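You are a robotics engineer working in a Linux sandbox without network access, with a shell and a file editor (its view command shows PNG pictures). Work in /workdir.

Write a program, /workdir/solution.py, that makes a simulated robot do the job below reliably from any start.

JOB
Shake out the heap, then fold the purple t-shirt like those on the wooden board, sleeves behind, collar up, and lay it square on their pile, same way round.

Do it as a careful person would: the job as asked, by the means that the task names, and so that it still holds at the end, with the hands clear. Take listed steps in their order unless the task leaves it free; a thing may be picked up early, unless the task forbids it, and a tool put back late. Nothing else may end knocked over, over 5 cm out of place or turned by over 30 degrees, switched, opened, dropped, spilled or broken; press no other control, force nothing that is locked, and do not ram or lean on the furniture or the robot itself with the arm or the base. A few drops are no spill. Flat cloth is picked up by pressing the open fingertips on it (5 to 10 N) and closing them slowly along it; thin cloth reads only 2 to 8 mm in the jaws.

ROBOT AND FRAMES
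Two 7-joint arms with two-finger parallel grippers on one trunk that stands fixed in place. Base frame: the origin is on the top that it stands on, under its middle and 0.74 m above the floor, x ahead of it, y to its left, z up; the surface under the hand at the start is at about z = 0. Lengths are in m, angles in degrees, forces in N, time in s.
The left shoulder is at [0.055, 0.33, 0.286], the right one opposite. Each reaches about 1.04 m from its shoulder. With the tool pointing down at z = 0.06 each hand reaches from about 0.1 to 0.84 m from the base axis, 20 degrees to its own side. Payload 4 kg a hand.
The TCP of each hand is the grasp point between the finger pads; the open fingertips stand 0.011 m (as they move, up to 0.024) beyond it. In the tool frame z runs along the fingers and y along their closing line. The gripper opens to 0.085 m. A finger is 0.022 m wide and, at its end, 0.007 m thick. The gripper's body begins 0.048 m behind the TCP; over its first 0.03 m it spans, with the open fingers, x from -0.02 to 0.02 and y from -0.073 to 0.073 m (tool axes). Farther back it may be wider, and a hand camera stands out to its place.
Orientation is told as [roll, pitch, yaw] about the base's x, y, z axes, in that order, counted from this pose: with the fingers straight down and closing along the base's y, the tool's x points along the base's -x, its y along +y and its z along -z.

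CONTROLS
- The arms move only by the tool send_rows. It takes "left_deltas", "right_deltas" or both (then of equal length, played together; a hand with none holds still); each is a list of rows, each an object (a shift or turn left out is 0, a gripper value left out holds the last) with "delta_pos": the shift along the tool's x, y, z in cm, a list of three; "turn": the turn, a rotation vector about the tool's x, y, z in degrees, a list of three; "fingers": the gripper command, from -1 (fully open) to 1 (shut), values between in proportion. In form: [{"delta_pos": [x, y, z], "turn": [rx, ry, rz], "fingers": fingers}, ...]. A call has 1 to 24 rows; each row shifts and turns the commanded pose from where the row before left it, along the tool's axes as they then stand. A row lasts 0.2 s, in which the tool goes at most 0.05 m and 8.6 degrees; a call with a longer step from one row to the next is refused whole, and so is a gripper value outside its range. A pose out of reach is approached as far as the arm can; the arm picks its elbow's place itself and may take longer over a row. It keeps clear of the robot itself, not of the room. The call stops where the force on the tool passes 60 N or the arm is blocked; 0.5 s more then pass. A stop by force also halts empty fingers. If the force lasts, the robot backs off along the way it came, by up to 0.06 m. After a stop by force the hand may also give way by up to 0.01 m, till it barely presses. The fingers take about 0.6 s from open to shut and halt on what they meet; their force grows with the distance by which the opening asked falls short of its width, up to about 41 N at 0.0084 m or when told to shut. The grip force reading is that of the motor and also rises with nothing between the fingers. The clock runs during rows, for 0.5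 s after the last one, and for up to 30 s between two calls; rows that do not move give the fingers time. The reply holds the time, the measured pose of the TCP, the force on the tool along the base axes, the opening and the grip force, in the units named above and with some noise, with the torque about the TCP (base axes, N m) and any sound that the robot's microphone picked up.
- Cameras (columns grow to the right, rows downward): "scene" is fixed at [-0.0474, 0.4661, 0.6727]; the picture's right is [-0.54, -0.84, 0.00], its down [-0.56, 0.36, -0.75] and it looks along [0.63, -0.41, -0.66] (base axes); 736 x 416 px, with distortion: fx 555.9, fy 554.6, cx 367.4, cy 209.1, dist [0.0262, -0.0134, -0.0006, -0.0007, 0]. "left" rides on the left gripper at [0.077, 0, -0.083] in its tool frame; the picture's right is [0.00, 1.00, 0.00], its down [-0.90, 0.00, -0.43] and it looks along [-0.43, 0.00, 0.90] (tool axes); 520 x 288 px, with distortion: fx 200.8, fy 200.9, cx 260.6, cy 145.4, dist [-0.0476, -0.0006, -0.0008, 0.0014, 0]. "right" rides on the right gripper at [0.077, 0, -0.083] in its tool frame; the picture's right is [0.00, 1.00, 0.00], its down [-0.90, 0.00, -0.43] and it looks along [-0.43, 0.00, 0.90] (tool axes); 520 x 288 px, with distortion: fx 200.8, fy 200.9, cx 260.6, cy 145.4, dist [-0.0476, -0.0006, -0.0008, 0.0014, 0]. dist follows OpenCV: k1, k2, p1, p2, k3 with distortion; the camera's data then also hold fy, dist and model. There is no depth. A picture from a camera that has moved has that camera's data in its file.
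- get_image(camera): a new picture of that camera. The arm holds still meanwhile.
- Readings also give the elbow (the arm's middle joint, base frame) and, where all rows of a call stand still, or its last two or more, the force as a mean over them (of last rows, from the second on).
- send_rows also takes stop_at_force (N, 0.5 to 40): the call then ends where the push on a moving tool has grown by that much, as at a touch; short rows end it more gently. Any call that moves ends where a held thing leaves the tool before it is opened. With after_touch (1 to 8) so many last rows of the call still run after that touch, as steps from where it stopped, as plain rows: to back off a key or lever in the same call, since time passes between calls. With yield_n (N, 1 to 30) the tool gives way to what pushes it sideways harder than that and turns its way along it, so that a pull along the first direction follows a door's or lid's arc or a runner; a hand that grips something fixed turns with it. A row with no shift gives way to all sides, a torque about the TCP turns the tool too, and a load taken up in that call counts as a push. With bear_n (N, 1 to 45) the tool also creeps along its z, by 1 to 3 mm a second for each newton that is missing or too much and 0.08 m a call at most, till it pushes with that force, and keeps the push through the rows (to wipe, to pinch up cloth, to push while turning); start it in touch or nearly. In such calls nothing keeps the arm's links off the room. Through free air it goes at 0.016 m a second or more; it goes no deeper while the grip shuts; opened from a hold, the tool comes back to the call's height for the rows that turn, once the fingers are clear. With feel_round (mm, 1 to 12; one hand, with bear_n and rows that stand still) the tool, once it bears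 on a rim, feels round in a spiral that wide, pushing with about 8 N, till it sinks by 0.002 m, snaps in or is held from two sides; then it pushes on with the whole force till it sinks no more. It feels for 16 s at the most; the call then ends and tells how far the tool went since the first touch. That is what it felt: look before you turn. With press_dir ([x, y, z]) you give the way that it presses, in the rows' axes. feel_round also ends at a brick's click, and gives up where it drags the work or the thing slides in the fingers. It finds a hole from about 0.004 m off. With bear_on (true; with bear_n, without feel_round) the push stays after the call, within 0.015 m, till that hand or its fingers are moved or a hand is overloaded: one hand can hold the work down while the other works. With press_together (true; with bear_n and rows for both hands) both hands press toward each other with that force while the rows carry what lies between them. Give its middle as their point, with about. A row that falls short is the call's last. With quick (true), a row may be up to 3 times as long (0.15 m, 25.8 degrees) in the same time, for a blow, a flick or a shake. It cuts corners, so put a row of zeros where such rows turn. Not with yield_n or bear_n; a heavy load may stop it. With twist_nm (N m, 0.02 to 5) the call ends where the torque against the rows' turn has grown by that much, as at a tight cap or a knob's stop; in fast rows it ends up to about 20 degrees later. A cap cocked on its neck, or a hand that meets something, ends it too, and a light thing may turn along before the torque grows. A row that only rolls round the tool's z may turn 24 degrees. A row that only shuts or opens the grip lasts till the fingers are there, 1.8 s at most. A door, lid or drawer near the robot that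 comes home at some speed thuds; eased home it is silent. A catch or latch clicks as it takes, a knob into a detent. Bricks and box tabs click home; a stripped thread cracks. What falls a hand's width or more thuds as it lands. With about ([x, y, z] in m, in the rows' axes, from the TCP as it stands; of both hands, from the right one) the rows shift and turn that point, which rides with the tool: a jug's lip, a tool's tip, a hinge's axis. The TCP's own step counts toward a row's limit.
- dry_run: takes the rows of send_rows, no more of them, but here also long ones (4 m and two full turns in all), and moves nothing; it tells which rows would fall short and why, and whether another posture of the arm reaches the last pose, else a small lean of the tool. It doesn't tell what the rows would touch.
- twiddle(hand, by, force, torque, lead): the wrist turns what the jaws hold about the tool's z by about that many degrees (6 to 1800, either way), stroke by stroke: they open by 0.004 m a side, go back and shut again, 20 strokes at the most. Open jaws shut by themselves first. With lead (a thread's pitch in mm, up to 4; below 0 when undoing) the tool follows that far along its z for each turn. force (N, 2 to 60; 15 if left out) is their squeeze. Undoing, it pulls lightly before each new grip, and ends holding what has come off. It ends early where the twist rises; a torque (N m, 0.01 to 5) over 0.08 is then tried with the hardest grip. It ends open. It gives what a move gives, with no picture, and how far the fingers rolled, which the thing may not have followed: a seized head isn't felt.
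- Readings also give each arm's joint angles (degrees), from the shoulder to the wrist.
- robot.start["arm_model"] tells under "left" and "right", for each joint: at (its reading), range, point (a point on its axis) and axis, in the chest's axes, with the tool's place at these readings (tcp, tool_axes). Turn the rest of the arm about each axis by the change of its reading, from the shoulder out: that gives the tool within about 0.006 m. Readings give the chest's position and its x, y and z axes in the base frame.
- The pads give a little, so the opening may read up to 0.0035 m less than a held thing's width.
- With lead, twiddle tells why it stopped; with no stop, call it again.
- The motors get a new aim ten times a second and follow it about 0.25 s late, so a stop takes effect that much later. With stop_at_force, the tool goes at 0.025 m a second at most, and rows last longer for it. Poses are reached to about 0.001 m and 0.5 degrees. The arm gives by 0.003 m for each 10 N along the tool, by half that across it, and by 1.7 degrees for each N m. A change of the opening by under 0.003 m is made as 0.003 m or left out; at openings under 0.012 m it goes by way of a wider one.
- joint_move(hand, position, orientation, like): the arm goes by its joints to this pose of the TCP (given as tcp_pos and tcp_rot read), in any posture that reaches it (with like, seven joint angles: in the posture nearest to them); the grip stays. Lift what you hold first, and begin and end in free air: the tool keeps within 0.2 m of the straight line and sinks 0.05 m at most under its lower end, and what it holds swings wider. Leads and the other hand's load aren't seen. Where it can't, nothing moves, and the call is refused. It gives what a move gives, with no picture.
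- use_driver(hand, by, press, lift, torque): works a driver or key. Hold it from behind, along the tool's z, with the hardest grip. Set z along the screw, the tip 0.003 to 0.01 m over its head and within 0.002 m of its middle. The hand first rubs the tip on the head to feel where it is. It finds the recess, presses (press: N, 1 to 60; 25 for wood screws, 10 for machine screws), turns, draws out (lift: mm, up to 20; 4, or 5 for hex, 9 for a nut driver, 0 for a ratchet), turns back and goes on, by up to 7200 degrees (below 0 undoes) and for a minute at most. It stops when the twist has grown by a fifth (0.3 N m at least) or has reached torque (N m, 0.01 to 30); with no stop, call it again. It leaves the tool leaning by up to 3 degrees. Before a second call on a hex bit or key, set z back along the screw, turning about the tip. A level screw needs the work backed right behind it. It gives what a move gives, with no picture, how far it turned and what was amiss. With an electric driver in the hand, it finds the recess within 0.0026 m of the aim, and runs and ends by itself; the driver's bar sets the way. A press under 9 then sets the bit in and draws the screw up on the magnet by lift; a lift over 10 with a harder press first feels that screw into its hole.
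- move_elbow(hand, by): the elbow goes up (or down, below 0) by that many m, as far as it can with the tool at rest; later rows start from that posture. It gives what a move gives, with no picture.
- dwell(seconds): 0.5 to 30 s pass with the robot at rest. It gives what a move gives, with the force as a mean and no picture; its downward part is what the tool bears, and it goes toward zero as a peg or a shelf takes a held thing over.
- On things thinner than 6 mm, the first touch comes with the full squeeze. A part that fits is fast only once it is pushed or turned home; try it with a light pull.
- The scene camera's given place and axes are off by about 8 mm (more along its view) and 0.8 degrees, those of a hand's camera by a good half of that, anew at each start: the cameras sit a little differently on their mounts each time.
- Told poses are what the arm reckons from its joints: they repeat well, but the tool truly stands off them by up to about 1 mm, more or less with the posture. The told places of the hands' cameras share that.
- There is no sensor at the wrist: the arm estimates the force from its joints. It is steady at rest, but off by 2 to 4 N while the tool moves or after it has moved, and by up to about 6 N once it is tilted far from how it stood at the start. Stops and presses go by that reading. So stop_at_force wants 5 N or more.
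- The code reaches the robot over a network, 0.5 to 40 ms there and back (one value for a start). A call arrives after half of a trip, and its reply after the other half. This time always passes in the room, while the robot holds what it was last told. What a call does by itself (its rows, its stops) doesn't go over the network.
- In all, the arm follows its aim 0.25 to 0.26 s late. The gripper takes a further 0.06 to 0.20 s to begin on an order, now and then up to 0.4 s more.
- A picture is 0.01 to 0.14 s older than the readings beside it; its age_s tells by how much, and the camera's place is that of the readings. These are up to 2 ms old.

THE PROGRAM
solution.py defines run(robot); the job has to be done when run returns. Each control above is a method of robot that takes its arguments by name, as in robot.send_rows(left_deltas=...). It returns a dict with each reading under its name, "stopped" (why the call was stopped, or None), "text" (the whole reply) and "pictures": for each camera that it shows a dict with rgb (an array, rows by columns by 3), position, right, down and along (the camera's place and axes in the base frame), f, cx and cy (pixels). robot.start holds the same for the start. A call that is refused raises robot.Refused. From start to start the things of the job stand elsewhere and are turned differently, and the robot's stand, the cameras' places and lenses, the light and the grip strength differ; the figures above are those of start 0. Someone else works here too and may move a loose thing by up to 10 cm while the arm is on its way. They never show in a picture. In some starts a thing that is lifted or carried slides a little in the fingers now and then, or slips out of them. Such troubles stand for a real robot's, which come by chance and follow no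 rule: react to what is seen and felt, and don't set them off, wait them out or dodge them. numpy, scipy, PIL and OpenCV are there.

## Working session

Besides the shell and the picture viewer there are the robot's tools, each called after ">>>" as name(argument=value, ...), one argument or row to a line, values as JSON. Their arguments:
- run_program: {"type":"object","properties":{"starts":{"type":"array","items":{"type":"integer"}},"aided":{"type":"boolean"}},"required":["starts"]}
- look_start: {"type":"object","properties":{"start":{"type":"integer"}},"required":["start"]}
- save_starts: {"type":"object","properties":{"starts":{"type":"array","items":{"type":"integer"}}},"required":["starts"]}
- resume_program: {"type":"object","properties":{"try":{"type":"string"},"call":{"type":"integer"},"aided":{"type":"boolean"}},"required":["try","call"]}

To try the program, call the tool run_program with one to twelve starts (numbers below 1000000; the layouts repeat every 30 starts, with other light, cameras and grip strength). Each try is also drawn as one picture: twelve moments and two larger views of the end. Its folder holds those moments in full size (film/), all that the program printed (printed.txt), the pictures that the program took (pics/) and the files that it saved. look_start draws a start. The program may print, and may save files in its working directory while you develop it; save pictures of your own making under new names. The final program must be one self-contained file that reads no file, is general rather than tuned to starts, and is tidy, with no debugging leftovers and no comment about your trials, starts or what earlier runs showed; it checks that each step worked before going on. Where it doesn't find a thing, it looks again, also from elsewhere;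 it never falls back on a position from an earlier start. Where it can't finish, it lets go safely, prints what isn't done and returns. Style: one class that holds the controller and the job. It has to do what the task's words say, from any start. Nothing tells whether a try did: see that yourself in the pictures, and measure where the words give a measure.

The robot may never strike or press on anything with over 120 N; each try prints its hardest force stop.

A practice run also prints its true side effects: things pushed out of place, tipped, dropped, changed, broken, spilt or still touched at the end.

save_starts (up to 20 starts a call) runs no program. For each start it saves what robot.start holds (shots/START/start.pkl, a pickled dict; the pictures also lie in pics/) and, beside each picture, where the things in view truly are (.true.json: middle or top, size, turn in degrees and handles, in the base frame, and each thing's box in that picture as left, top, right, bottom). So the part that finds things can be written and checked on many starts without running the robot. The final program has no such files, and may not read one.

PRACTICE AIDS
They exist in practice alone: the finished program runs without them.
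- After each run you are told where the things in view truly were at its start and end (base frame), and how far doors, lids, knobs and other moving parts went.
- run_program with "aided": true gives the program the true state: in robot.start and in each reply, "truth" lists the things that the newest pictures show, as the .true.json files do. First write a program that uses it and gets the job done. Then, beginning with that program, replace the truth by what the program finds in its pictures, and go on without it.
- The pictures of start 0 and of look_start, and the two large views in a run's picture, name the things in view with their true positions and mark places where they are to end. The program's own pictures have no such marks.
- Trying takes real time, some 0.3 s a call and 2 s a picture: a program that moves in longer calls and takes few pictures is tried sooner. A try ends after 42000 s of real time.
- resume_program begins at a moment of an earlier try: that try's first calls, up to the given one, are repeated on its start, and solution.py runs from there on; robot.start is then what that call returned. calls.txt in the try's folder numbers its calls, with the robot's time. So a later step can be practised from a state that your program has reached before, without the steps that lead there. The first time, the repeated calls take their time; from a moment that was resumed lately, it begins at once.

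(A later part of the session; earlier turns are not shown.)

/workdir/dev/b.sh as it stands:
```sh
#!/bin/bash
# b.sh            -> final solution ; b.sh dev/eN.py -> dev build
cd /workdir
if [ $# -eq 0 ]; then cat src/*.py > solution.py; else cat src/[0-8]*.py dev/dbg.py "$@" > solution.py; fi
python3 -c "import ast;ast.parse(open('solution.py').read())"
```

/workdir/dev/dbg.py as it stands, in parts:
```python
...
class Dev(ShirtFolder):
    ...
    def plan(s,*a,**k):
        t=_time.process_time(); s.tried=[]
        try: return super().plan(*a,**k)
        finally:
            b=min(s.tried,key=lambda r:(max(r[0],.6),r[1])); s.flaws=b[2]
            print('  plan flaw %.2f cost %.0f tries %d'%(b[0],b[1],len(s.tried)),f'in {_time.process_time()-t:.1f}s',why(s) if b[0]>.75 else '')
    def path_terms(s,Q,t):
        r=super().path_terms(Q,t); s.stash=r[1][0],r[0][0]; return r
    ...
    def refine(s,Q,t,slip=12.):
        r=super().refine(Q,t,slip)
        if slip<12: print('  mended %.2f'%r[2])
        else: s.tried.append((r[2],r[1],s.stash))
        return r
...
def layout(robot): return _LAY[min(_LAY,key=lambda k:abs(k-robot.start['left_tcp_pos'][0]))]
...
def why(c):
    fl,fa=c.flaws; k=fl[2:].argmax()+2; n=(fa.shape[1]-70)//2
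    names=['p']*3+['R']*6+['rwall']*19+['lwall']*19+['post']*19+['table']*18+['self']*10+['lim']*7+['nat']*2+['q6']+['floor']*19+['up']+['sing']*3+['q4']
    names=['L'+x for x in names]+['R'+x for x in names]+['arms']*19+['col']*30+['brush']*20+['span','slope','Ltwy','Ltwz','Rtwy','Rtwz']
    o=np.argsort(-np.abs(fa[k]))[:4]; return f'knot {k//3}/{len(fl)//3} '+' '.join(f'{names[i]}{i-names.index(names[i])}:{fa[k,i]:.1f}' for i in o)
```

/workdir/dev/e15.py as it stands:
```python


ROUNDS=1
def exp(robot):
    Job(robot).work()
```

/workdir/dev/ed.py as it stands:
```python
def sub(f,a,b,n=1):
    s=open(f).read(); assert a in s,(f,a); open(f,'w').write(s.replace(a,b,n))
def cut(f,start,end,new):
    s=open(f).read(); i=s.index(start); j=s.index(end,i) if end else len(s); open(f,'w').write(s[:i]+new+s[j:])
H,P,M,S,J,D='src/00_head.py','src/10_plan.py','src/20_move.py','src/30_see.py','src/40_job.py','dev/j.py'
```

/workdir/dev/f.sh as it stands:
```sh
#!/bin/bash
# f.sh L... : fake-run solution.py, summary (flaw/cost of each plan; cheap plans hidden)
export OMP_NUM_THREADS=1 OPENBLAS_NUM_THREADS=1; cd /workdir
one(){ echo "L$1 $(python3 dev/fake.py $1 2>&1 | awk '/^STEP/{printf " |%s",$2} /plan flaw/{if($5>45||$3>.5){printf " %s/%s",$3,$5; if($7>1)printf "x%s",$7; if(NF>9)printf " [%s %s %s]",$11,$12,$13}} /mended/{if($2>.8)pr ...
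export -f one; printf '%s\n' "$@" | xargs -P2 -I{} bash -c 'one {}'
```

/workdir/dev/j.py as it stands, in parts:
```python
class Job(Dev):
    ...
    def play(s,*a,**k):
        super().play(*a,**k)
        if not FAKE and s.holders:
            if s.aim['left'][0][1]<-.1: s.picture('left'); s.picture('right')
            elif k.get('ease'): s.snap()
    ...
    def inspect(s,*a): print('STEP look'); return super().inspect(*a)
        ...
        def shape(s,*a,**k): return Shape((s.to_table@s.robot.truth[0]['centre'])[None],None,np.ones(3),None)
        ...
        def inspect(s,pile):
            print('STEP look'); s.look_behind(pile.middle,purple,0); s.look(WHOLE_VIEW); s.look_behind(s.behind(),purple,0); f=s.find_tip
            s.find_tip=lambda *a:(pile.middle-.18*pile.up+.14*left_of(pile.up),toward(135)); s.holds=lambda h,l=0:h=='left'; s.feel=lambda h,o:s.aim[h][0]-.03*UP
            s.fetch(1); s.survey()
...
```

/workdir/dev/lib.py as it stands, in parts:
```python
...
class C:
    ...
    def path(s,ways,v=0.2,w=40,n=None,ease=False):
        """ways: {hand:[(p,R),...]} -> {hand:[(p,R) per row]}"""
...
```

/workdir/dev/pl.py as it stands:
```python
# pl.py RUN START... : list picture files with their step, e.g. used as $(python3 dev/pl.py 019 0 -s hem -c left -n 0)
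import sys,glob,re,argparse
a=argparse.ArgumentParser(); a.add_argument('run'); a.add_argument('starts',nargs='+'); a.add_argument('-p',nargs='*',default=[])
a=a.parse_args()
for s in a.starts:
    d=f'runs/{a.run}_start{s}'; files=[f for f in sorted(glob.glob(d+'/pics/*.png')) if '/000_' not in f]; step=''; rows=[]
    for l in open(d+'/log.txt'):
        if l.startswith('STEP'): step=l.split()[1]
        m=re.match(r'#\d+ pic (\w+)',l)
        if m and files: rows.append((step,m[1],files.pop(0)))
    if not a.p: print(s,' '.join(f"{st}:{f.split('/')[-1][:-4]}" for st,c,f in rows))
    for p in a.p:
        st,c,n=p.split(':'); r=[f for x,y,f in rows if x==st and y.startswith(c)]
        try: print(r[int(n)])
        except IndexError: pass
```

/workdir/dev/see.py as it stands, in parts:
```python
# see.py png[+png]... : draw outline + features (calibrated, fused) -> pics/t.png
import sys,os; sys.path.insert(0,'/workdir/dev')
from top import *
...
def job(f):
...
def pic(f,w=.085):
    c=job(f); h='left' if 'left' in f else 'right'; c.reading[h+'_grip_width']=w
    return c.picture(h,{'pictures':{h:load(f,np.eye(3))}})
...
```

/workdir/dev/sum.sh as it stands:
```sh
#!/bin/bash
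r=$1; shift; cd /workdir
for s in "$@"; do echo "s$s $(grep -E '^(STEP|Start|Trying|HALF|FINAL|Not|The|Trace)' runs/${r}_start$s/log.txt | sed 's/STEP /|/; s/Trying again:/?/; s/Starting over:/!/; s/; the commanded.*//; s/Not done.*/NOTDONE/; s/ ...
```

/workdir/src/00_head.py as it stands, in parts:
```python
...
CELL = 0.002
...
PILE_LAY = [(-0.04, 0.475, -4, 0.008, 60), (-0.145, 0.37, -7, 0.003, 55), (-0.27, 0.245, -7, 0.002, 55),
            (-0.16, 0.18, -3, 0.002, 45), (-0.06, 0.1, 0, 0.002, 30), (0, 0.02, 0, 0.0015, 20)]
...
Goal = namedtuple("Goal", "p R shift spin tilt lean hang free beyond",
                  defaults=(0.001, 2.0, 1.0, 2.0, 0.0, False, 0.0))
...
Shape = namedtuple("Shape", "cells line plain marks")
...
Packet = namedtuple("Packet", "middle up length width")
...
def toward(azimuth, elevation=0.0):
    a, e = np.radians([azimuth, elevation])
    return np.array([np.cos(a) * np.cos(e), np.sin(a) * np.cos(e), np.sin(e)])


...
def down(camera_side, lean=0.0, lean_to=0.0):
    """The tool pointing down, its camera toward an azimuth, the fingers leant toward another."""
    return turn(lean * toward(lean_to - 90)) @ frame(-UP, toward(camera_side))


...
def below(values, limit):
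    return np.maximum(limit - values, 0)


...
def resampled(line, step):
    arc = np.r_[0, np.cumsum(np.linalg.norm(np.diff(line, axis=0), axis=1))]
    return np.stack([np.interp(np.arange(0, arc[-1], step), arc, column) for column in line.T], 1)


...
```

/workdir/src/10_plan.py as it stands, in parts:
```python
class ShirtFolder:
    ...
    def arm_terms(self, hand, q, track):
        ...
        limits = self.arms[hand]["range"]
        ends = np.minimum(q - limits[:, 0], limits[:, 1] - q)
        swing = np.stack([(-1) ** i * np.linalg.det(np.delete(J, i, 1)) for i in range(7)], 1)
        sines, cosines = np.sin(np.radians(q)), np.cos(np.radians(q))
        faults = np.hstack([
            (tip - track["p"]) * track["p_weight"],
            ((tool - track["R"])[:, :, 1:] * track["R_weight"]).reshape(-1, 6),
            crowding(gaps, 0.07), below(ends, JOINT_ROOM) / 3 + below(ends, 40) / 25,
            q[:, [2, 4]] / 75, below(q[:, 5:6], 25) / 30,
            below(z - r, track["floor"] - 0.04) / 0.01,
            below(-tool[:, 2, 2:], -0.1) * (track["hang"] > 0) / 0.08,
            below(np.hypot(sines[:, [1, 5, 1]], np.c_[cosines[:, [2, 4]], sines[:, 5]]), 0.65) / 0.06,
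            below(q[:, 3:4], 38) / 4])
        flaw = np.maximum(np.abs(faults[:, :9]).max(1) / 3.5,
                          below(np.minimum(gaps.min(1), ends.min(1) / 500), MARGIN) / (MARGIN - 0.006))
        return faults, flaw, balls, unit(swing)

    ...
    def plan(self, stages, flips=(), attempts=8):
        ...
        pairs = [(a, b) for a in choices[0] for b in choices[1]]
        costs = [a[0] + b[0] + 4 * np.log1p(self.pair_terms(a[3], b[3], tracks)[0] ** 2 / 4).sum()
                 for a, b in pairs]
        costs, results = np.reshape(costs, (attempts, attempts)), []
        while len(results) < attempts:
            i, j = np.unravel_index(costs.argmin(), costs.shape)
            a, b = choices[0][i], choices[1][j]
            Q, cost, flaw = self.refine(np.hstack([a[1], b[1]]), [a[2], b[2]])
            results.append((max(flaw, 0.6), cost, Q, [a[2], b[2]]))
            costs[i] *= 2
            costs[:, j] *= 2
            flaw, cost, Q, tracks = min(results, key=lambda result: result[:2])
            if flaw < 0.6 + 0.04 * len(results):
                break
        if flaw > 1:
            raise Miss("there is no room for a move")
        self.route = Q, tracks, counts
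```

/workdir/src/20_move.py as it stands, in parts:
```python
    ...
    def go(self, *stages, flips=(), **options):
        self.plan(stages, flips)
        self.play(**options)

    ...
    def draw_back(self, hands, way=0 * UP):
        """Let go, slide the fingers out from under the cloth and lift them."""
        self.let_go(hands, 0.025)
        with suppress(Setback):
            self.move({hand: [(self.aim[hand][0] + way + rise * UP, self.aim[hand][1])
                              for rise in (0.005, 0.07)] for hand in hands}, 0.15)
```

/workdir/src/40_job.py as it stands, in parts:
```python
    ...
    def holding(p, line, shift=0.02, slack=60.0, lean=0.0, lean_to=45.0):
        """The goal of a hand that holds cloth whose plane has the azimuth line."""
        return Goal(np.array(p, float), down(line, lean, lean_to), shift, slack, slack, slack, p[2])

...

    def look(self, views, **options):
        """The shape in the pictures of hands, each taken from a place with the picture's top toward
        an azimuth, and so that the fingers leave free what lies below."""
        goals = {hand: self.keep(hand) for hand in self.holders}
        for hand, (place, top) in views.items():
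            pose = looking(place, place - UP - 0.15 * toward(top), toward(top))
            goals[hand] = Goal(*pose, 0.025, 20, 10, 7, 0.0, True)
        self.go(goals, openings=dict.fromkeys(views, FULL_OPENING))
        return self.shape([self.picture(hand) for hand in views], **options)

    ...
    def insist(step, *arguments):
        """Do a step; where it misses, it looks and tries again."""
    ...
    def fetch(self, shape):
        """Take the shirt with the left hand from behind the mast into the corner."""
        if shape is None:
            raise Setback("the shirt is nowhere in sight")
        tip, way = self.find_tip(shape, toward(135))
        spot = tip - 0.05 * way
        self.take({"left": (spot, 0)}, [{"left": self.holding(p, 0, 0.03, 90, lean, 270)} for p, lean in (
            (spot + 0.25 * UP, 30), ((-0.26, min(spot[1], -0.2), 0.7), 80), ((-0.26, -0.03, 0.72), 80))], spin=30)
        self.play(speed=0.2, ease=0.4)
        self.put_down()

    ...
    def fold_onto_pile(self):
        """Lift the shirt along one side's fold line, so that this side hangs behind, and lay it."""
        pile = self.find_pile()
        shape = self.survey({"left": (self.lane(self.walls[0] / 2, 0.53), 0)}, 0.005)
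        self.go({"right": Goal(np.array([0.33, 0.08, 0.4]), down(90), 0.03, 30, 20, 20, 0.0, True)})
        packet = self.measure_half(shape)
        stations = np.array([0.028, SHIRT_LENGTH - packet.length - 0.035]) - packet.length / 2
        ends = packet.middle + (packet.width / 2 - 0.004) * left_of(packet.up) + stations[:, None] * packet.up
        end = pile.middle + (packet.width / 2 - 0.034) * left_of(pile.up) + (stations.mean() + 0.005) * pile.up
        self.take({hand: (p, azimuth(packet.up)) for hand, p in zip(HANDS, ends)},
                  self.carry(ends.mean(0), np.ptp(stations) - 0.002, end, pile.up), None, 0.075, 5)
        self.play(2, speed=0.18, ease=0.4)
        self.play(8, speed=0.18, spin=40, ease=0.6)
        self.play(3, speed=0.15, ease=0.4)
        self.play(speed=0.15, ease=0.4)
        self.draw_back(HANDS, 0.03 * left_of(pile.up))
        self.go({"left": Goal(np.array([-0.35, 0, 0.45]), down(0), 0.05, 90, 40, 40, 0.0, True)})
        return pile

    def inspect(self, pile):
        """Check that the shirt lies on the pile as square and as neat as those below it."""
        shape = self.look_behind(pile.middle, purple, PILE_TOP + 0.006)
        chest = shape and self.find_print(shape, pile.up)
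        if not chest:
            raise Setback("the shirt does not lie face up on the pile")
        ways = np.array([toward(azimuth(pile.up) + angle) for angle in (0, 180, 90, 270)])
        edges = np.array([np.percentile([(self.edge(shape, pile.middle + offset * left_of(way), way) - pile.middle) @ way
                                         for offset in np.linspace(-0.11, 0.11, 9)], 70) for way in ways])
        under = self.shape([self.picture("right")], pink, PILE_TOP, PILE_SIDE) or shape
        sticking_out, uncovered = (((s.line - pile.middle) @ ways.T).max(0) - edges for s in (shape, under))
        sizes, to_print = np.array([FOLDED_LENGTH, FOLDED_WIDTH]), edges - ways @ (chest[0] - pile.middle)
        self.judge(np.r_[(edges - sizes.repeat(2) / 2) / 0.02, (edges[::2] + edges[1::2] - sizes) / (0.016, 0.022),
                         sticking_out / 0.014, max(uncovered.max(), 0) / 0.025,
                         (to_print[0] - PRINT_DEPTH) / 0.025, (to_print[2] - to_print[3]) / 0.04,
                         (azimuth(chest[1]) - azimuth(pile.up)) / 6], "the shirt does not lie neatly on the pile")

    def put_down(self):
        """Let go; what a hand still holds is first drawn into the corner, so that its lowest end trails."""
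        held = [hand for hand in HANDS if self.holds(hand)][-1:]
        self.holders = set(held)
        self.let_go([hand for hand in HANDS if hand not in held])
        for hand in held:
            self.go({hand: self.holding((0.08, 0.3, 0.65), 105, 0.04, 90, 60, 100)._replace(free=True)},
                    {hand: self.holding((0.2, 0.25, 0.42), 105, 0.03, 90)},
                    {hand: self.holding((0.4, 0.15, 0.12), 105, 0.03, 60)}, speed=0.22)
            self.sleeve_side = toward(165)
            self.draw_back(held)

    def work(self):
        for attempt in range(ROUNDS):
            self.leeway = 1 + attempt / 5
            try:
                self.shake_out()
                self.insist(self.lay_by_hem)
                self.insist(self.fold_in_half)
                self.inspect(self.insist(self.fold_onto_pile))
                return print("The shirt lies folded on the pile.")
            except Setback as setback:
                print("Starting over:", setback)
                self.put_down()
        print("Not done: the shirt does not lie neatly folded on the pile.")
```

```bash
cd /workdir && cat > /tmp/p3.py <<'E'
exec(open('dev/ed.py').read())
sub(P,"            results.append((max(flaw, 0.6), cost, Q, [a[2], b[2]]))\n",
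"            twisted = np.clip(np.abs(Q[-1, [2, 9]]).max() / 150, 0.6, 0.9)\n            results.append((max(flaw, twisted), cost, Q, [a[2], b[2]]))\n")
sub(P,"            q[:, [2, 4]] / 75, below(q[:, 5:6], 25) / 30,","            q[:, 2:3] / 75 + (q[:, 2:3] / 105) ** 5, q[:, 4:5] / 75, below(q[:, 5:6], 25) / 30,")
sub(J,'''        self.go({"left": Goal(np.array([-0.35, 0, 0.45]), down(0), 0.05, 90, 40, 40, 0.0, True)})
''','''        self.stand_by("left")
''')
sub(J,'''        self.go({"right": Goal(np.array([0.33, 0.08, 0.4]), down(90), 0.03, 30, 20, 20, 0.0, True)})
''','''        self.stand_by("right")
''')
sub(J,'''    def look(self, views, **options):''','''    def stand_by(self, hand):
        """Take an empty hand to where it waits: the left one beside the mast, the right one in the corner."""
        place, side = {"left": ((-0.35, 0, 0.45), 0), "right": ((0.33, 0.08, 0.4), 90)}[hand]
        self.go({hand: Goal(np.array(place), down(side), 0.04, 45, 25, 25, 0.0, True)}, flips=("left",))

    def look(self, views, **options):''')
sub(J,'''        spot = tip - 0.05 * way
''','''        spot = tip - 0.05 * way
        self.stand_by("left")
''')
sub('dev/dbg.py',"b=min(s.tried,key=lambda r:(max(r[0],.6),r[1]))","b=min(s.tried,key=lambda r:(max(r[0],r[3]),r[1]))")
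sub('dev/dbg.py',"s.tried.append((r[2],r[1],s.stash))","s.tried.append((r[2],r[1],s.stash,np.clip(np.abs(r[0][-1,[2,9]]).max()/150,.6,.9)))")
sub('dev/dbg.py',"why(s) if b[0]>.75 else '')","why(s) if b[0]>.75 else '')\n            if b[3]>.67: print('NOTE twisted %.0f'%(b[3]*150))")
E
python3 /tmp/p3.py; dev/b.sh dev/j.py dev/e15.py && time dev/f.sh 0 1 2 3 4 5 6 7 8 9 10 11 12 13 14 15 16 17 18 19
```

```text
L1  |tip |diag 0.38/58 |ab 0.19/52 |hem 0.44/219 |turn 0.20/66 |carry 0.52/571x2 0.40/50 |look |fetch |down 0.14/65x2
L0  |tip |diag 0.41/54 |ab 0.24/77 |hem 0.58/234x2 |turn 0.20/93 |carry 0.64/662x3 |look |fetch 0.19/118 |down
L2  |tip |diag 0.42/71 |ab 0.20/66 |hem 0.55/288 |turn 0.53/188x3 |carry 0.55/629 |look |fetch 0.18/118 |down
L3  |tip |diag 0.41/60 |ab 0.19/66 |hem 0.55/273 |turn 0.52/221x4 |carry 0.39/583 |look |fetch 0.42/123 |down
L4  |tip |diag 0.37/79 |ab 0.16/67 |hem 0.55/284 |turn 0.47/196x4 |carry 0.40/532 |look |fetch 0.45/122 |down
L5  |tip |diag 0.41/55 |ab 0.17/48 |hem 0.46/237 |turn 0.22/59 |carry 0.70/725x4 |look |fetch 0.20/67 |down
L6  |tip |diag 0.40/57 |ab 0.18/78 |hem 0.68/303x3 |turn 0.19/87 |carry 0.51/575 |look |fetch |down
L7  |tip |diag 0.39/62 |ab 0.27/60 |hem 0.47/234 |turn 0.19/84 |carry 0.43/620x2 |look |fetch 0.24/107 |down
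L8  |tip |diag 0.49/90 |ab 0.19/76 |hem 0.49/299x4 |turn 0.50/171 |carry 0.39/601x2 0.41/48 |look |fetch 0.22/111 |down
L9  |tip |diag 0.36/54 |ab 0.24/94x2 0.52/81x2 |hem 0.62/342 |turn 0.46/261 |carry 0.62/7 0.50/638 |look |fetch 0.58/14 |down 0.56/94x2
L10  |tip |diag 0.43/55 |ab 0.21/50 |hem 0.47/232x2 |turn 0.38/105 |carry 0.42/564x2 |look |fetch 0.17/139 |down
L11  |tip |diag 0.41/69 |ab 0.18/60 |hem 0.46/237 |turn 0.19/82 |carry 0.68/714x3 NOTE twisted 102 0.43/47 |look |fetch |down
L12  |tip |diag 0.40/59 |ab 0.22/81 |hem 1.39/812x8 [35/61 Rp0:4.9 Rpost7:3.1] Trying again: there is no room for a move |hem 0.58/339x7 |turn 0.21/61 |carry 0.65/668x2 |look |fetch 0.16/65 |down
L13  |tip |diag 0.42/71 |ab 0.20/66 |hem 0.55/306 |turn 0.72/203x3 |carry 0.39/551 |look |fetch 0.34/118 |down
L14  |tip |diag 0.42/56 |ab 0.17/52 |hem 0.63/283x2 |turn 0.36/147x2 |carry 0.38/530 |look |fetch 0.22/97 |down
L15  |tip |diag 0.44/62 |ab 0.16/62 |hem 0.50/264x2 |turn 0.28/90 |carry 0.72/705x4 |look |fetch |down 0.51/78x6
L16  |tip |diag 0.42/62 |ab 0.25/62 |hem 0.51/301x4 |turn 0.42/153 |carry 0.46/652x2 0.42/48 |look |fetch |down 0.68/151x3
L17  |tip 0.24/46 |diag 0.53/95 |ab 0.22/73 |hem 0.52/310x4 |turn 0.53/169 |carry 0.39/604x2 0.41/46 |look |fetch |down 0.30/66x2
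L18  |tip |diag 0.39/60 |ab 0.24/59 |hem 0.45/233 |turn 0.19/85 |carry 0.43/615x2 |look |fetch |down
L19  |tip |diag 0.36/53 |ab 0.26/80 |hem 0.69/361x3 m0.83 |turn 0.41/153 |carry 0.39/537x2 |look |fetch 0.22/101 |down
real	5m35.305s
user	10m41.674s
sys	0m8.513s
```

```bash
cd /workdir && cat > /tmp/p4.py <<'E'
exec(open('dev/ed.py').read())
cut(J,"        for hand in held:\n","    def work",'''        for hand in held:
            stages = [{hand: self.holding((0.08, 0.3, 0.65), 105, 0.04, 90, 60, 100)._replace(free=True)},
                      {hand: self.holding((0.2, 0.25, 0.42), 105, 0.03, 90)},
                      {hand: self.holding((0.4, 0.15, 0.12), 105, 0.03, 60)}]
            self.sleeve_side = toward(165)
            with suppress(Setback):
                self.insist(self.plan, stages)
                self.play(speed=0.22)
            self.draw_back(held)

''')
E
python3 /tmp/p4.py; cat > dev/e18.py <<'E'


ROUNDS=4
SLACK=list(PILE_LAY); TAUT=PILE_LAY[:3]+[(-.16,.22,-3,.002,45),(-.06,.145,0,.002,30),(-.018,.08,0,.002,25),PILE_LAY[-1]]
class Job(Job):
    laid_n=0
    def lee(s,c): return 2.2 if 'half' in c else (0 if s.laid_n<2 else 99)
    def fold_onto_pile(s):
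        taut=(layout(s.robot)+s.laid_n)%2; PILE_LAY[:]=TAUT if taut else SLACK; print('FINAL','taut' if taut else 'slack')
        r=super().fold_onto_pile(); s.laid_n+=1; return r
    def hang_by_tip(s):
        if s.reading['time_s']>370: raise TimeoutError
        super().hang_by_tip()
def exp(robot):
    try: Job(robot).work()
    except TimeoutError: print('Not done: time')
E
sed 's/^ROUNDS=4/ROUNDS=1/' dev/e18.py > /tmp/e.py; dev/b.sh dev/j.py /tmp/e.py; dev/f.sh 3 7; dev/b.sh dev/j.py dev/e18.py
python3 - <<'E'
# check that shape() still works, and inspect() on a synthetic case
import sys; sys.path.insert(0,'/workdir/dev')
from see import *
for n in (0,3,9):
    f=f'/workdir/shots/{n}/pics/000_right.png'; c=job(f); s=c.shape([pic(f),pic(f.replace('right','left'))]); print(len(s.cells)*CELL**2,len(s.marks)*CELL**2,s.plain.mean())
c.leeway=1; line=resampled(np.array([[-.18,-.14,0],[.18,-.14,0],[.18,.14,0],[-.18,.14,0],[-.18,-.14,0]]),CELL)
m=np.mgrid[-.09:-.06:CELL,-.08:.08:CELL,0:1].reshape(3,-1).T
c.look_behind=lambda *a:Shape(line,line,None,m); c.picture=lambda h:None; c.shape=lambda *a:None; c.judge=lambda f,t:print(np.round(f,2))
c.inspect(Packet(np.zeros(3),X,.35,.28))
E
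```

```text
L7  |tip |diag 0.39/62 |ab 0.27/60 |hem 0.47/234 |turn 0.19/84 |carry 0.43/625x2 NOTE twisted 101 |look |fetch |down
L3  |tip |diag 0.41/60 |ab 0.19/66 |hem 0.55/273 |turn 0.52/221x4 |carry 0.41/581 0.41/46 |look |fetch 0.42/123 |down
0.035972 1.6e-05 1.0
0.042123999999999995 0.0 1.0
0.043047999999999996 0.0 1.0
[-0.03 -0.03 -0.1  -0.1  -0.06 -0.18  0.    0.    0.    0.    0.    0.04
  0.05 -0.  ]
```

>>> run_program(
  starts=[33,36,37,38,39,41,42,43,45,47,48,49],
  aided=true,
)

```text
start 33: the program ran to its end; ended at 439 s after 205 calls; force stops 0; side effects: none; picture: runs/023_start33/film.png
truly, at the start (base frame, m): daisy t-shirt middle [0.251, 0.071, 0.044], its own corners (two of the hem, then the upper outer ends) [[0.213, -0.015, 0.004], [0.239, 0.09, 0.002], [0.325, -0.061, 0.012], [0.165, 0.04, 0.001]], the middle of its top edge [0.332, 0.153, 0.004], 12% lying open
truly, at the end (base frame, m): daisy t-shirt middle [0.35, -0.15, 0.01], its own corners (two of the hem, then the upper outer ends) [[0.31, 0.161, 0.027], [-0.01, -0.145, 0.005], [0.267, -0.422, 0.004], [0.629, -0.075, 0.001]], the middle of its top edge [0.397, -0.185, 0.002], 60% lying open

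start 36: the program ran to its end; ended at 390 s after 200 calls; force stops 0; side effects: daisy tee is still touched; picture: runs/023_start36/film.png
truly, at the start (base frame, m): daisy t-shirt middle [0.402, 0.353, 0.044], its own corners (two of the hem, then the upper outer ends) [[0.325, 0.299, 0.004], [0.402, 0.375, 0.002], [0.396, 0.201, 0.012], [0.313, 0.371, 0.001]], the middle of its top edge [0.514, 0.379, 0.004], 12% lying open
truly, at the end (base frame, m): daisy t-shirt middle [0.517, 0.14, 0.03], its own corners (two of the hem, then the upper outer ends) [[0.377, 0.006, 0.007], [0.558, -0.015, 0.035], [0.434, 0.088, 0.001], [0.524, 0.325, 0.001]], the middle of its top edge [0.551, 0.276, 0.01], 23% lying open

start 37: the program ran to its end; ended at 396 s after 197 calls; force stops 0; side effects: none; picture: runs/023_start37/film.png
truly, at the start (base frame, m): daisy t-shirt middle [0.311, 0.276, 0.044], its own corners (two of the hem, then the upper outer ends) [[0.252, 0.202, 0.004], [0.304, 0.297, 0.002], [0.349, 0.129, 0.012], [0.22, 0.267, 0.001]], the middle of its top edge [0.41, 0.334, 0.004], 12% lying open
truly, at the end (base frame, m): daisy t-shirt middle [0.412, -0.014, 0.01], its own corners (two of the hem, then the upper outer ends) [[0.115, -0.032, 0.016], [0.405, 0.308, 0.002], [0.687, 0.065, 0.001], [0.356, -0.274, 0.001]], the middle of its top edge [0.488, -0.108, 0.002], 60% lying open

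start 38: the program ran to its end; ended at 467 s after 230 calls; force stops 0; side effects: none; picture: runs/023_start38/film.png
truly, at the start (base frame, m): daisy t-shirt middle [0.251, 0.144, 0.044], its own corners (two of the hem, then the upper outer ends) [[0.173, 0.09, 0.004], [0.251, 0.165, 0.002], [0.244, -0.008, 0.012], [0.162, 0.162, 0.001]], the middle of its top edge [0.363, 0.17, 0.004], 12% lying open
truly, at the end (base frame, m): daisy t-shirt middle [0.333, -0.062, 0.011], its own corners (two of the hem, then the upper outer ends) [[0.075, -0.067, 0.025], [0.352, 0.217, 0.015], [0.609, 0.045, 0.001], [0.234, -0.291, 0.001]], the middle of its top edge [0.44, -0.171, 0.002], 56% lying open

start 39: the program ran to its end; ended at 440 s after 216 calls; force stops 0; side effects: none; picture: runs/023_start39/film.png
truly, at the start (base frame, m): daisy t-shirt middle [0.271, 0.124, 0.044], its own corners (two of the hem, then the upper outer ends) [[0.215, 0.048, 0.004], [0.264, 0.145, 0.002], [0.314, -0.021, 0.012], [0.181, 0.112, 0.001]], the middle of its top edge [0.368, 0.186, 0.004], 12% lying open
truly, at the end (base frame, m): daisy t-shirt middle [-0.413, -0.292, 0.06], its own corners (two of the hem, then the upper outer ends) [[-0.267, -0.388, 0.049], [-0.369, -0.386, 0.049], [-0.359, -0.311, 0.048], [-0.422, -0.357, 0.064]], the middle of its top edge [-0.301, -0.431, 0.049], 28% lying open; folded pink top middle [-0.397, -0.305, 0.037], turned -144.0 degrees; folded cream top middle [-0.389, -0.306, 0.018], turned -147.0 degrees

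start 41: the program ran to its end; ended at 448 s after 222 calls; force stops 0; side effects: none; picture: runs/023_start41/film.png
truly, at the start (base frame, m): daisy t-shirt middle [0.308, 0.24, 0.044], its own corners (two of the hem, then the upper outer ends) [[0.224, 0.198, 0.004], [0.311, 0.262, 0.002], [0.281, 0.091, 0.012], [0.222, 0.27, 0.001]], the middle of its top edge [0.422, 0.251, 0.004], 12% lying open
truly, at the end (base frame, m): daisy t-shirt middle [-0.317, -0.225, 0.061], its own corners (two of the hem, then the upper outer ends) [[-0.193, -0.303, 0.051], [-0.254, -0.316, 0.049], [-0.278, -0.226, 0.048], [-0.331, -0.291, 0.058]], the middle of its top edge [-0.204, -0.374, 0.049], 28% lying open; folded pink top middle [-0.31, -0.234, 0.037], turned -144.0 degrees; folded cream top middle [-0.301, -0.235, 0.018], turned -147.0 degrees

start 42: the program ran to its end; ended at 384 s after 201 calls; force stops 0; side effects: none; picture: runs/023_start42/film.png
truly, at the start (base frame, m): daisy t-shirt middle [0.406, 0.276, 0.044], its own corners (two of the hem, then the upper outer ends) [[0.327, 0.225, 0.004], [0.407, 0.298, 0.002], [0.396, 0.125, 0.012], [0.318, 0.297, 0.001]], the middle of its top edge [0.519, 0.3, 0.004], 12% lying open
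truly, at the end (base frame, m): daisy t-shirt middle [0.319, -0.006, 0.021], its own corners (two of the hem, then the upper outer ends) [[0.488, 0.099, 0.002], [0.233, 0.099, 0.006], [0.308, -0.14, 0.037], [0.182, 0.126, 0.013]], the middle of its top edge [0.262, -0.182, 0.002], 29% lying open

start 43: the program ran to its end; ended at 374 s after 190 calls; force stops 0; side effects: none; picture: runs/023_start43/film.png
truly, at the start (base frame, m): daisy t-shirt middle [0.32, 0.042, 0.044], its own corners (two of the hem, then the upper outer ends) [[0.275, -0.041, 0.004], [0.31, 0.062, 0.002], [0.384, -0.096, 0.012], [0.232, 0.018, 0.001]], the middle of its top edge [0.408, 0.117, 0.004], 12% lying open
truly, at the end (base frame, m): daisy t-shirt middle [0.385, -0.033, 0.024], its own corners (two of the hem, then the upper outer ends) [[0.374, -0.033, 0.015], [0.487, -0.255, 0.002], [0.407, 0.122, 0.026], [0.228, 0.08, 0.001]], the middle of its top edge [0.473, 0.089, 0.023], 26% lying open

start 45: the program ran to its end; ended at 413 s after 209 calls; force stops 0; side effects: none; picture: runs/023_start45/film.png
truly, at the start (base frame, m): daisy t-shirt middle [0.338, 0.131, 0.044], its own corners (two of the hem, then the upper outer ends) [[0.288, 0.052, 0.004], [0.33, 0.151, 0.002], [0.391, -0.011, 0.012], [0.249, 0.113, 0.001]], the middle of its top edge [0.431, 0.199, 0.004], 12% lying open
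truly, at the end (base frame, m): daisy t-shirt middle [0.31, -0.038, 0.017], its own corners (two of the hem, then the upper outer ends) [[0.295, 0.242, 0.002], [0.329, 0.07, 0.003], [0.397, -0.18, 0.022], [0.166, 0.128, 0.025]], the middle of its top edge [0.404, -0.124, 0.015], 30% lying open

start 47: the program ran to its end; ended at 416 s after 209 calls; force stops 0; side effects: none; picture: runs/023_start47/film.png
truly, at the start (base frame, m): daisy t-shirt middle [0.248, 0.203, 0.044], its own corners (two of the hem, then the upper outer ends) [[0.201, 0.121, 0.004], [0.238, 0.223, 0.002], [0.309, 0.064, 0.012], [0.159, 0.18, 0.001]], the middle of its top edge [0.336, 0.277, 0.004], 12% lying open
truly, at the end (base frame, m): daisy t-shirt middle [0.33, 0.06, 0.028], its own corners (two of the hem, then the upper outer ends) [[0.451, 0.159, 0.002], [0.279, 0.074, 0.019], [0.395, -0.206, 0.001], [0.384, 0.103, 0.014]], the middle of its top edge [0.273, 0.048, 0.048], 18% lying open

start 48: the program ran to its end; ended at 389 s after 197 calls; force stops 0; side effects: none; picture: runs/023_start48/film.png
truly, at the start (base frame, m): daisy t-shirt middle [0.356, 0.185, 0.044], its own corners (two of the hem, then the upper outer ends) [[0.298, 0.111, 0.004], [0.349, 0.206, 0.002], [0.396, 0.039, 0.012], [0.266, 0.176, 0.001]], the middle of its top edge [0.455, 0.245, 0.004], 12% lying open
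truly, at the end (base frame, m): daisy t-shirt middle [0.427, 0.002, 0.01], its own corners (two of the hem, then the upper outer ends) [[0.204, 0.01, 0.034], [0.426, 0.251, 0.016], [0.699, 0.101, 0.001], [0.312, -0.25, 0.002]], the middle of its top edge [0.489, -0.057, 0.002], 61% lying open

start 49: the program ran to its end; ended at 415 s after 210 calls; force stops 0; side effects: none; picture: runs/023_start49/film.png
truly, at the start (base frame, m): daisy t-shirt middle [0.279, 0.22, 0.044], its own corners (two of the hem, then the upper outer ends) [[0.229, 0.14, 0.004], [0.27, 0.24, 0.002], [0.333, 0.078, 0.012], [0.19, 0.201, 0.001]], the middle of its top edge [0.371, 0.289, 0.004], 12% lying open
truly, at the end (base frame, m): daisy t-shirt middle [0.315, -0.056, 0.022], its own corners (two of the hem, then the upper outer ends) [[0.283, -0.016, 0.002], [0.416, -0.255, 0.002], [0.418, -0.216, 0.043], [0.265, 0.151, 0.012]], the middle of its top edge [0.4, 0.015, 0.002], 25% lying open
```

```bash
cd /workdir; S="33 36 37 38 39 41 42 43 45 47 48 49"; dev/sum.sh 023 $S | sed 's/the shirt does not lie neatly on the pile/untidy/g; s/\[ /[/g' | cut -c1-800; python3 dev/fin.py 023 $S; du -sh runs
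```

```text
s33 |tip |diag |ab |hem |turn FINAL taut |carry HALF [-0.09 0.12 -0.77 -0.73] |look FINAL [-0.54 0.89 1.06 -0.42 0.44 0.58 0.2 0.61 0.14 0.09 0.34 -0.01 0.12 -0.06] ! untidy |down |tip |fetch |down |diag |ab |hem |turn ? a pinch caught no cloth |turn ? a pinch caught no cloth |turn ! a pinch caught no cloth |down NOTDONE 
s36 |tip |diag |ab |hem |turn FINAL slack |carry HALF [0.12 -0.42 -0.12 0.35] |look FINAL [-1.03 0.9 0.11 -0.62 -0.17 -0.47 0.6 0.84 0.12 0.03 0.8 -0.4 0.02 -0.7 ] ! untidy |down |tip |fetch |down |diag ! the shirt is not on the table in the corner |down |tip |diag ! the shirt is not on the table in the corner |down |tip |diag |ab ? no far end of the shirt trails on the table |ab NOTDONE 
s37 |tip |diag |ab |hem |turn FINAL slack |carry HALF [-0.06 -0.4 0.17 0.09] |look FINAL [0.07 -0.22 0.17 -0.04 -0.19 0.12 0.3 0.11 0.36 0.72 0.4 -0.38 -0.01 0.41] ! untidy |down |tip |fetch |down |diag ! the shirt is not on the table in the corner |down |tip |diag |ab |hem |turn ! the shirt's front is not on top |down NOTDONE 
s38 |tip |diag |ab |hem |turn FINAL slack |carry HALF [-0.22 0.24 0.08 0.26] |look FINAL [-0.72 0.18 -0.16 0.2 -0.69 0.03 0.51 0.76 0.2 1.2 1. -0.5 -0.28 0.03] ! untidy |down |tip |fetch |down |diag ! the shirt is not on the table in the corner |down |tip |diag |ab |tip |diag |ab |hem |turn ! the shirt's front is not on top |down NOTDONE 
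s39 |tip |diag |ab |hem |turn FINAL taut |carry HALF [0.02 0.59 0.23 0.38] |look FINAL [-0.53 0.11 0.87 0.37 -0.53 1.13 0.28 0.62 0.09 0.19 0.34 -0.32 -0.47 0.13] ! untidy |down |tip |fetch |down |diag |ab |hem |turn FINAL slack |carry HALF [0.29 1.04 -0.23 0.34] |look FINAL [-0.54 0.47 -0.12 0.43 -0.1 0.29 0.49 0.38 0.1 0.02 0.27 -0.26 -0.21 -0.05] DONE 
s41 |tip |diag |ab |hem |turn FINAL taut |carry HALF [-0.66 0.22 -0.18 0.03] |look FINAL [-0.38 -0.67 0.7 -0.45 -1.32 0.22 0.56 0.22 0.07 0.08 0.81 -0.67 0.07 0.26] ! untidy |down |tip |fetch |down ? the shirt is not where it was seen |tip |diag |ab |hem |turn FINAL slack |carry HALF [0.09 0.71 -0.35 0.13] |look FINAL [-0.18 -0.1 -0.19 -0.4 -0.34 -0.54 0.85 0.42 0.08 0.09 0.9 -0.52 0.38 0.2 ] DONE 
s42 |tip |diag |ab |hem |turn FINAL slack |carry HALF [0.12 0.11 -0.33 0.22] |look FINAL [-0.84 1.21 0.05 -0.02 0.47 0.03 0.48 0.69 0.64 0.03 0.39 -0.29 -0.23 -0.53] ! untidy |down |tip |fetch |down |diag |ab ? no far end of the shirt trails on the table |ab ? no far end of the shirt trails on the table |ab |tip |diag |ab ? no far end of the shirt trails on the table |ab ? no far end of the shirt trails on the table |ab |tip |diag |ab ? no far end of the shirt trails on the table |ab ? no far end of the shirt trails on the table |ab ! the hem does not lie open |down NOTDONE 
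s43 |tip |diag |ab |hem |turn FINAL slack |carry HALF [0.43 -0.28 0.36 0.46] |look FINAL [-0.43 0.05 -0.2 0.4 -0.48 0.18 0.53 0.08 0.49 0.12 0.59 -0.44 -0.39 -0.28] ! untidy |down |tip |fetch |down |diag |ab ? no far end of the shirt trails on the table |ab ? no far end of the shirt trails on the table |ab |tip |diag |ab |hem ? the hem does not lie open |hem ? the hem does not lie open |hem ! the hem does not lie open |down NOTDONE 
s45 |tip |diag |ab |hem |turn FINAL taut |carry HALF [-0.06 0.89 0.14 0.17] |look FINAL [-0.78 0.66 0.62 -0.09 -0.15 0.48 0.5 0.55 0.07 0.3 0.71 -0.42 0.31 0.23] ! untidy |down |tip |fetch |down |diag |ab ? no far end of the shirt trails on the table |ab ? no far end of the shirt trails on the table |ab |tip |diag |ab ? no far end of the shirt trails on the table |ab ? no far end of the shirt trails on the table |ab |tip |diag |ab ! the hem does not lie open |down NOTDONE 
s47 |tip |diag |ab |hem |turn FINAL slack |carry HALF [0.29 0.96 0.14 0.29] |look FINAL [-0.23 -0.26 0.25 0.04 -0.62 0.27 0.22 0.19 0.22 0.12 0.12 -0.08 0.14 -0.17] ! untidy |down |tip |fetch |down |diag |ab |tip |diag |ab ? no far end of the shirt trails on the table |ab ? no far end of the shirt trails on the table |ab |tip |diag |ab ? no far end of the shirt trails on the table |ab ? no far end of the shirt trails on the table |ab ! the hem does not lie open |down NOTDONE 
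s48 |tip |diag |ab |hem |turn FINAL taut |carry HALF [-0.09 0.71 -0.55 0.07] |look FINAL [-0.84 1.3 0.71 -0.14 0.58 0.51 0.32 0.64 0.23 0.1 0.57 -0.22 -0.03 -0.7 ] ! untidy |down |tip |fetch |down |diag ! the shirt is not on the table in the corner |down |tip |diag |ab |hem |turn ! the shirt's front is not on top |down NOTDONE 
s49 |tip |diag |ab |hem |turn FINAL slack |carry HALF [-0.25 0.25 0.16 0.2 ] |look FINAL [-0.53 0.66 -0.06 0.31 0.17 0.22 0.3 0.67 0.16 0.03 0.37 -0.29 -0.21 -0.21] ! untidy |down |tip |fetch |down |diag ? a pinch caught no cloth |diag |ab ? no far end of the shirt trails on the table |ab ? no far end of the shirt trails on the table |ab |tip |diag |ab ? no far end of the shirt trails on the table |ab ? no far end of the shirt trails on the table |ab |tip |diag |ab ? no far end of the shirt trails on the table |ab ? no far end of the shirt trails on the table |ab ! the hem does not lie open |down NOTDONE 
s33  pile 351x278 L 380 W 300 top [160, 172, 160, 173, 152] bot [186, 192, 203] lft [161, 159, 165, 165] rgt [133, 133, 135, 127] print -85 +12 a-0.4
s36  pile 346x276 L 379 W 276 top [153, 166, 156, 157, 147] bot [189, 188, 208] lft [145, 145, 140, 142] rgt [127, 130, 129, 129] print -85 +7 a-4.3
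s37  pile 349x279 L 365 W 303 top [171, 187, 174, 185, 174] bot [177, 173, 177] lft [146, 144, 145, 151] rgt [134, 141, 134, 152] print -64 +2 a+2.5
s38  pile 349x278 L 369 W 305 top [155, 174, 159, 167, 154] bot [171, 178, 195] lft [142, 137, 138, 143] rgt [139, 142, 145, 158] print -76 +3 a-0.1
s39  pile 355x281 L 365 W 313 top [158, 173, 158, 173, 153] bot [179, 182, 188] lft [161, 160, 157, 148] rgt [150, 149, 148, 148] print -77 +15 a+0.9
s39  pile 353x281 L 372 W 292 top [156, 173, 160, 177, 163] bot [181, 184, 190] lft [141, 139, 133, 132] rgt [151, 151, 148, 138] print -79 -2 a-0.4
s41  pile 349x278 L 352 W 292 top [161, 174, 160, 181, 164] bot [167, 165, 171] lft [155, 155, 156, 157] rgt [131, 133, 131, 133] print -65 +10 a+1.4
s41  pile 349x277 L 374 W 275 top [163, 177, 170, 189, 177] bot [172, 175, 177] lft [139, 137, 134, 138] rgt [133, 134, 134, 121] print -65 -6 a+1.2
s42  pile 353x279 L 389 W 297 top [153, 170, 157, 165, 163] bot [191, 199, 216] lft [141, 143, 145, 152] rgt [137, 142, 144, 142] print -84 +5 a-3.0
s43  pile 350x278 L 362 W 297 top [161, 179, 164, 173, 158] bot [179, 179, 183] lft [143, 138, 137, 137] rgt [151, 149, 147, 140] print -72 +2 a-1.7
s45  pile 349x277 L 375 W 300 top [155, 167, 151, 171, 156] bot [186, 188, 203] lft [151, 153, 156, 152] rgt [140, 139, 141, 141] print -80 +2 a+0.8
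s47  pile 353x282 L 357 W 296 top [164, 177, 168, 180, 164] bot [178, 174, 170] lft [151, 148, 143, 145] rgt [140, 144, 141, 144] print -77 -1 a-0.8
s48  pile 349x277 L 384 W 301 top [151, 168, 152, 168, 152] bot [183, 194, 204] lft [158, 154, 155, 154] rgt [133, 139, 143, 134] print -86 +7 a-3.4
s49  pile 354x282 L 379 W 292 top [160, 175, 161, 175, 157] bot [179, 184, 203] lft [143, 141, 138, 139] rgt [146, 148, 147, 138] print -78 +1 a-1.6
398M	runs
```

View /workdir/pics/t.png

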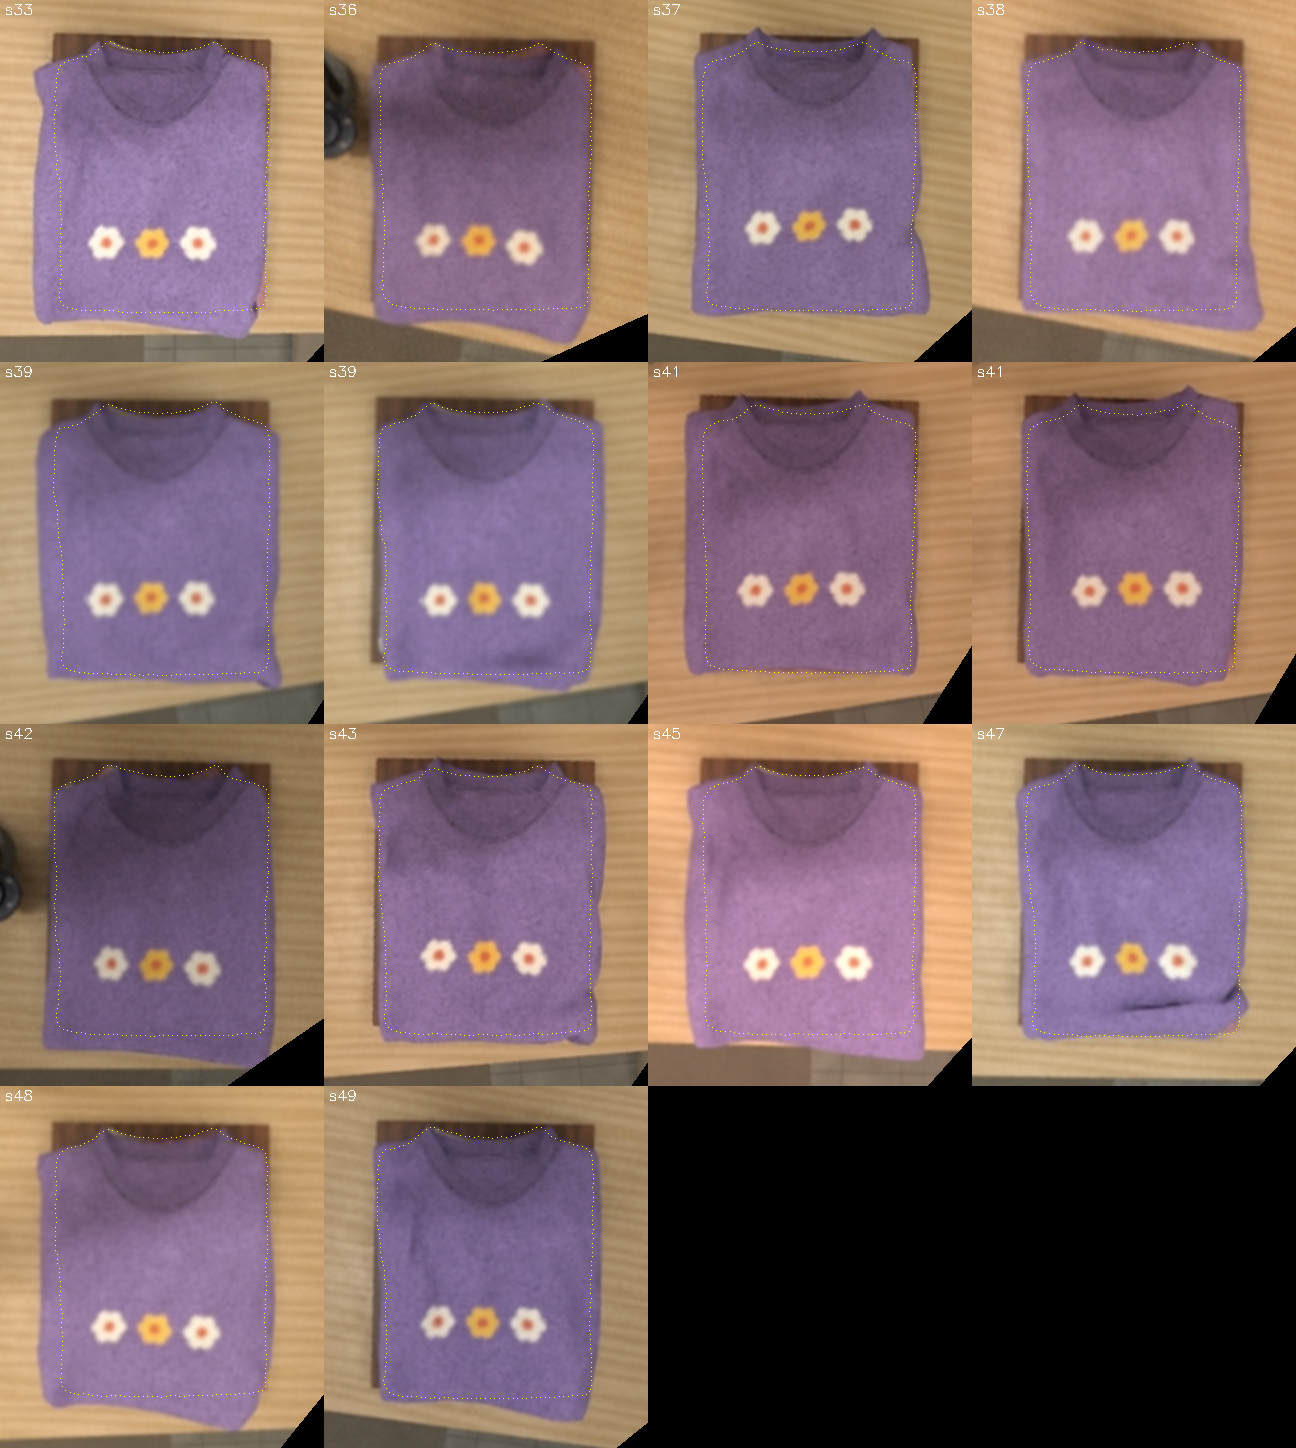

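```bash
cd /workdir && mkdir -p keep && for d in runs/023_*; do b=$(basename $d); mkdir -p keep/$b; cp -al $d/pics keep/$b/ 2>/dev/null || cp -a $d/pics keep/$b/; done; du -sh keep; df -h . | tail -1; grep -h PILE runs/023_start{33,36,37,38,39,41,42,43,45,47,48,49}/log.txt; python3 dev/pl.py 023 48 | cut -c1-900; ls runs/023_start39/film
```

```text
241M	keep
/dev/vda        252G  1.9G   80G   3% /
PILE [-0.031 -0.551  0.047] 0.0 0.35021294229250083 0.27800000000000025
PILE [-0.074 -0.256  0.047] 11.75 0.3460935773058482 0.2746327565215003
PILE [-0.047 -0.388  0.047] 8.25 0.3483819568130745 0.27713161415517584
PILE [-0.082 -0.462  0.047] 9.5 0.34838601918754825 0.2771535901334678
PILE [-0.067 -0.5    0.047] -9.249999999999991 0.35345835884521937 0.28066267712911347
PILE [-0.068 -0.5    0.047] -8.749999999999996 0.35264425227547036 0.28066167261839636
PILE [-0.051 -0.385  0.047] -9.000000000000007 0.34854675270236 0.2771106695280981
PILE [-0.05  -0.385  0.047] -8.749999999999996 0.34844075335667046 0.2772983334231671
PILE [-0.069 -0.26   0.047] 0.0 0.3498757462983274 0.27600000000000025
PILE [-0.019 -0.537  0.047] -5.2500000000000115 0.34943257288101853 0.2773409143062501
PILE [-0.049 -0.408  0.047] 1.25 0.34704685566721616 0.2758980934850647
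PILE [-0.049 -0.505  0.047] 1.5000000000000002 0.35242542895946927 0.28220456087619483
PILE [-0.062 -0.364  0.047] -1.5000000000000155 0.34648993873135336 0.2749845196926992
PILE [-0.074 -0.502  0.047] 6.75 0.35332903276244665 0.2809536644368336
48 tip:002_left tip:003_right tip:006_right tip:008_right tip:015_scene tip:017_scene diag:019_left diag:022_left diag:028_scene diag:030_scene ab:033_left ab:036_left ab:042_scene ab:044_scene ab:047_left hem:051_left hem:054_left hem:055_right hem:061_scene hem:063_scene hem:065_scene turn:070_left turn:072_left turn:073_right turn:079_scene turn:082_scene carry:086_right carry:089_left carry:095_scene carry:100_left carry:101_right carry:103_left carry:104_right carry:107_left carry:108_right look:114_right look:115_right tip:118_left tip:119_right tip:121_right fetch:130_scene down:138_left down:139_right down:141_right down:143_right down:149_scene down:151_scene diag:153_left tip:161_left tip:162_right tip:164_right tip:166_right tip:172_scene tip:174_scene diag:176_left diag:178_left diag:184_scene diag:186_scene ab:189_left ab:191_left ab:197_scene ab:199_scene ab:202_left hem:20
00_0s.png
01_31s.png
02_63s.png
03_94s.png
04_125s.png
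05_161s.png
06_223s.png
07_275s.png
08_339s.png
09_367s.png
10_400s.png
11_440s.png
```

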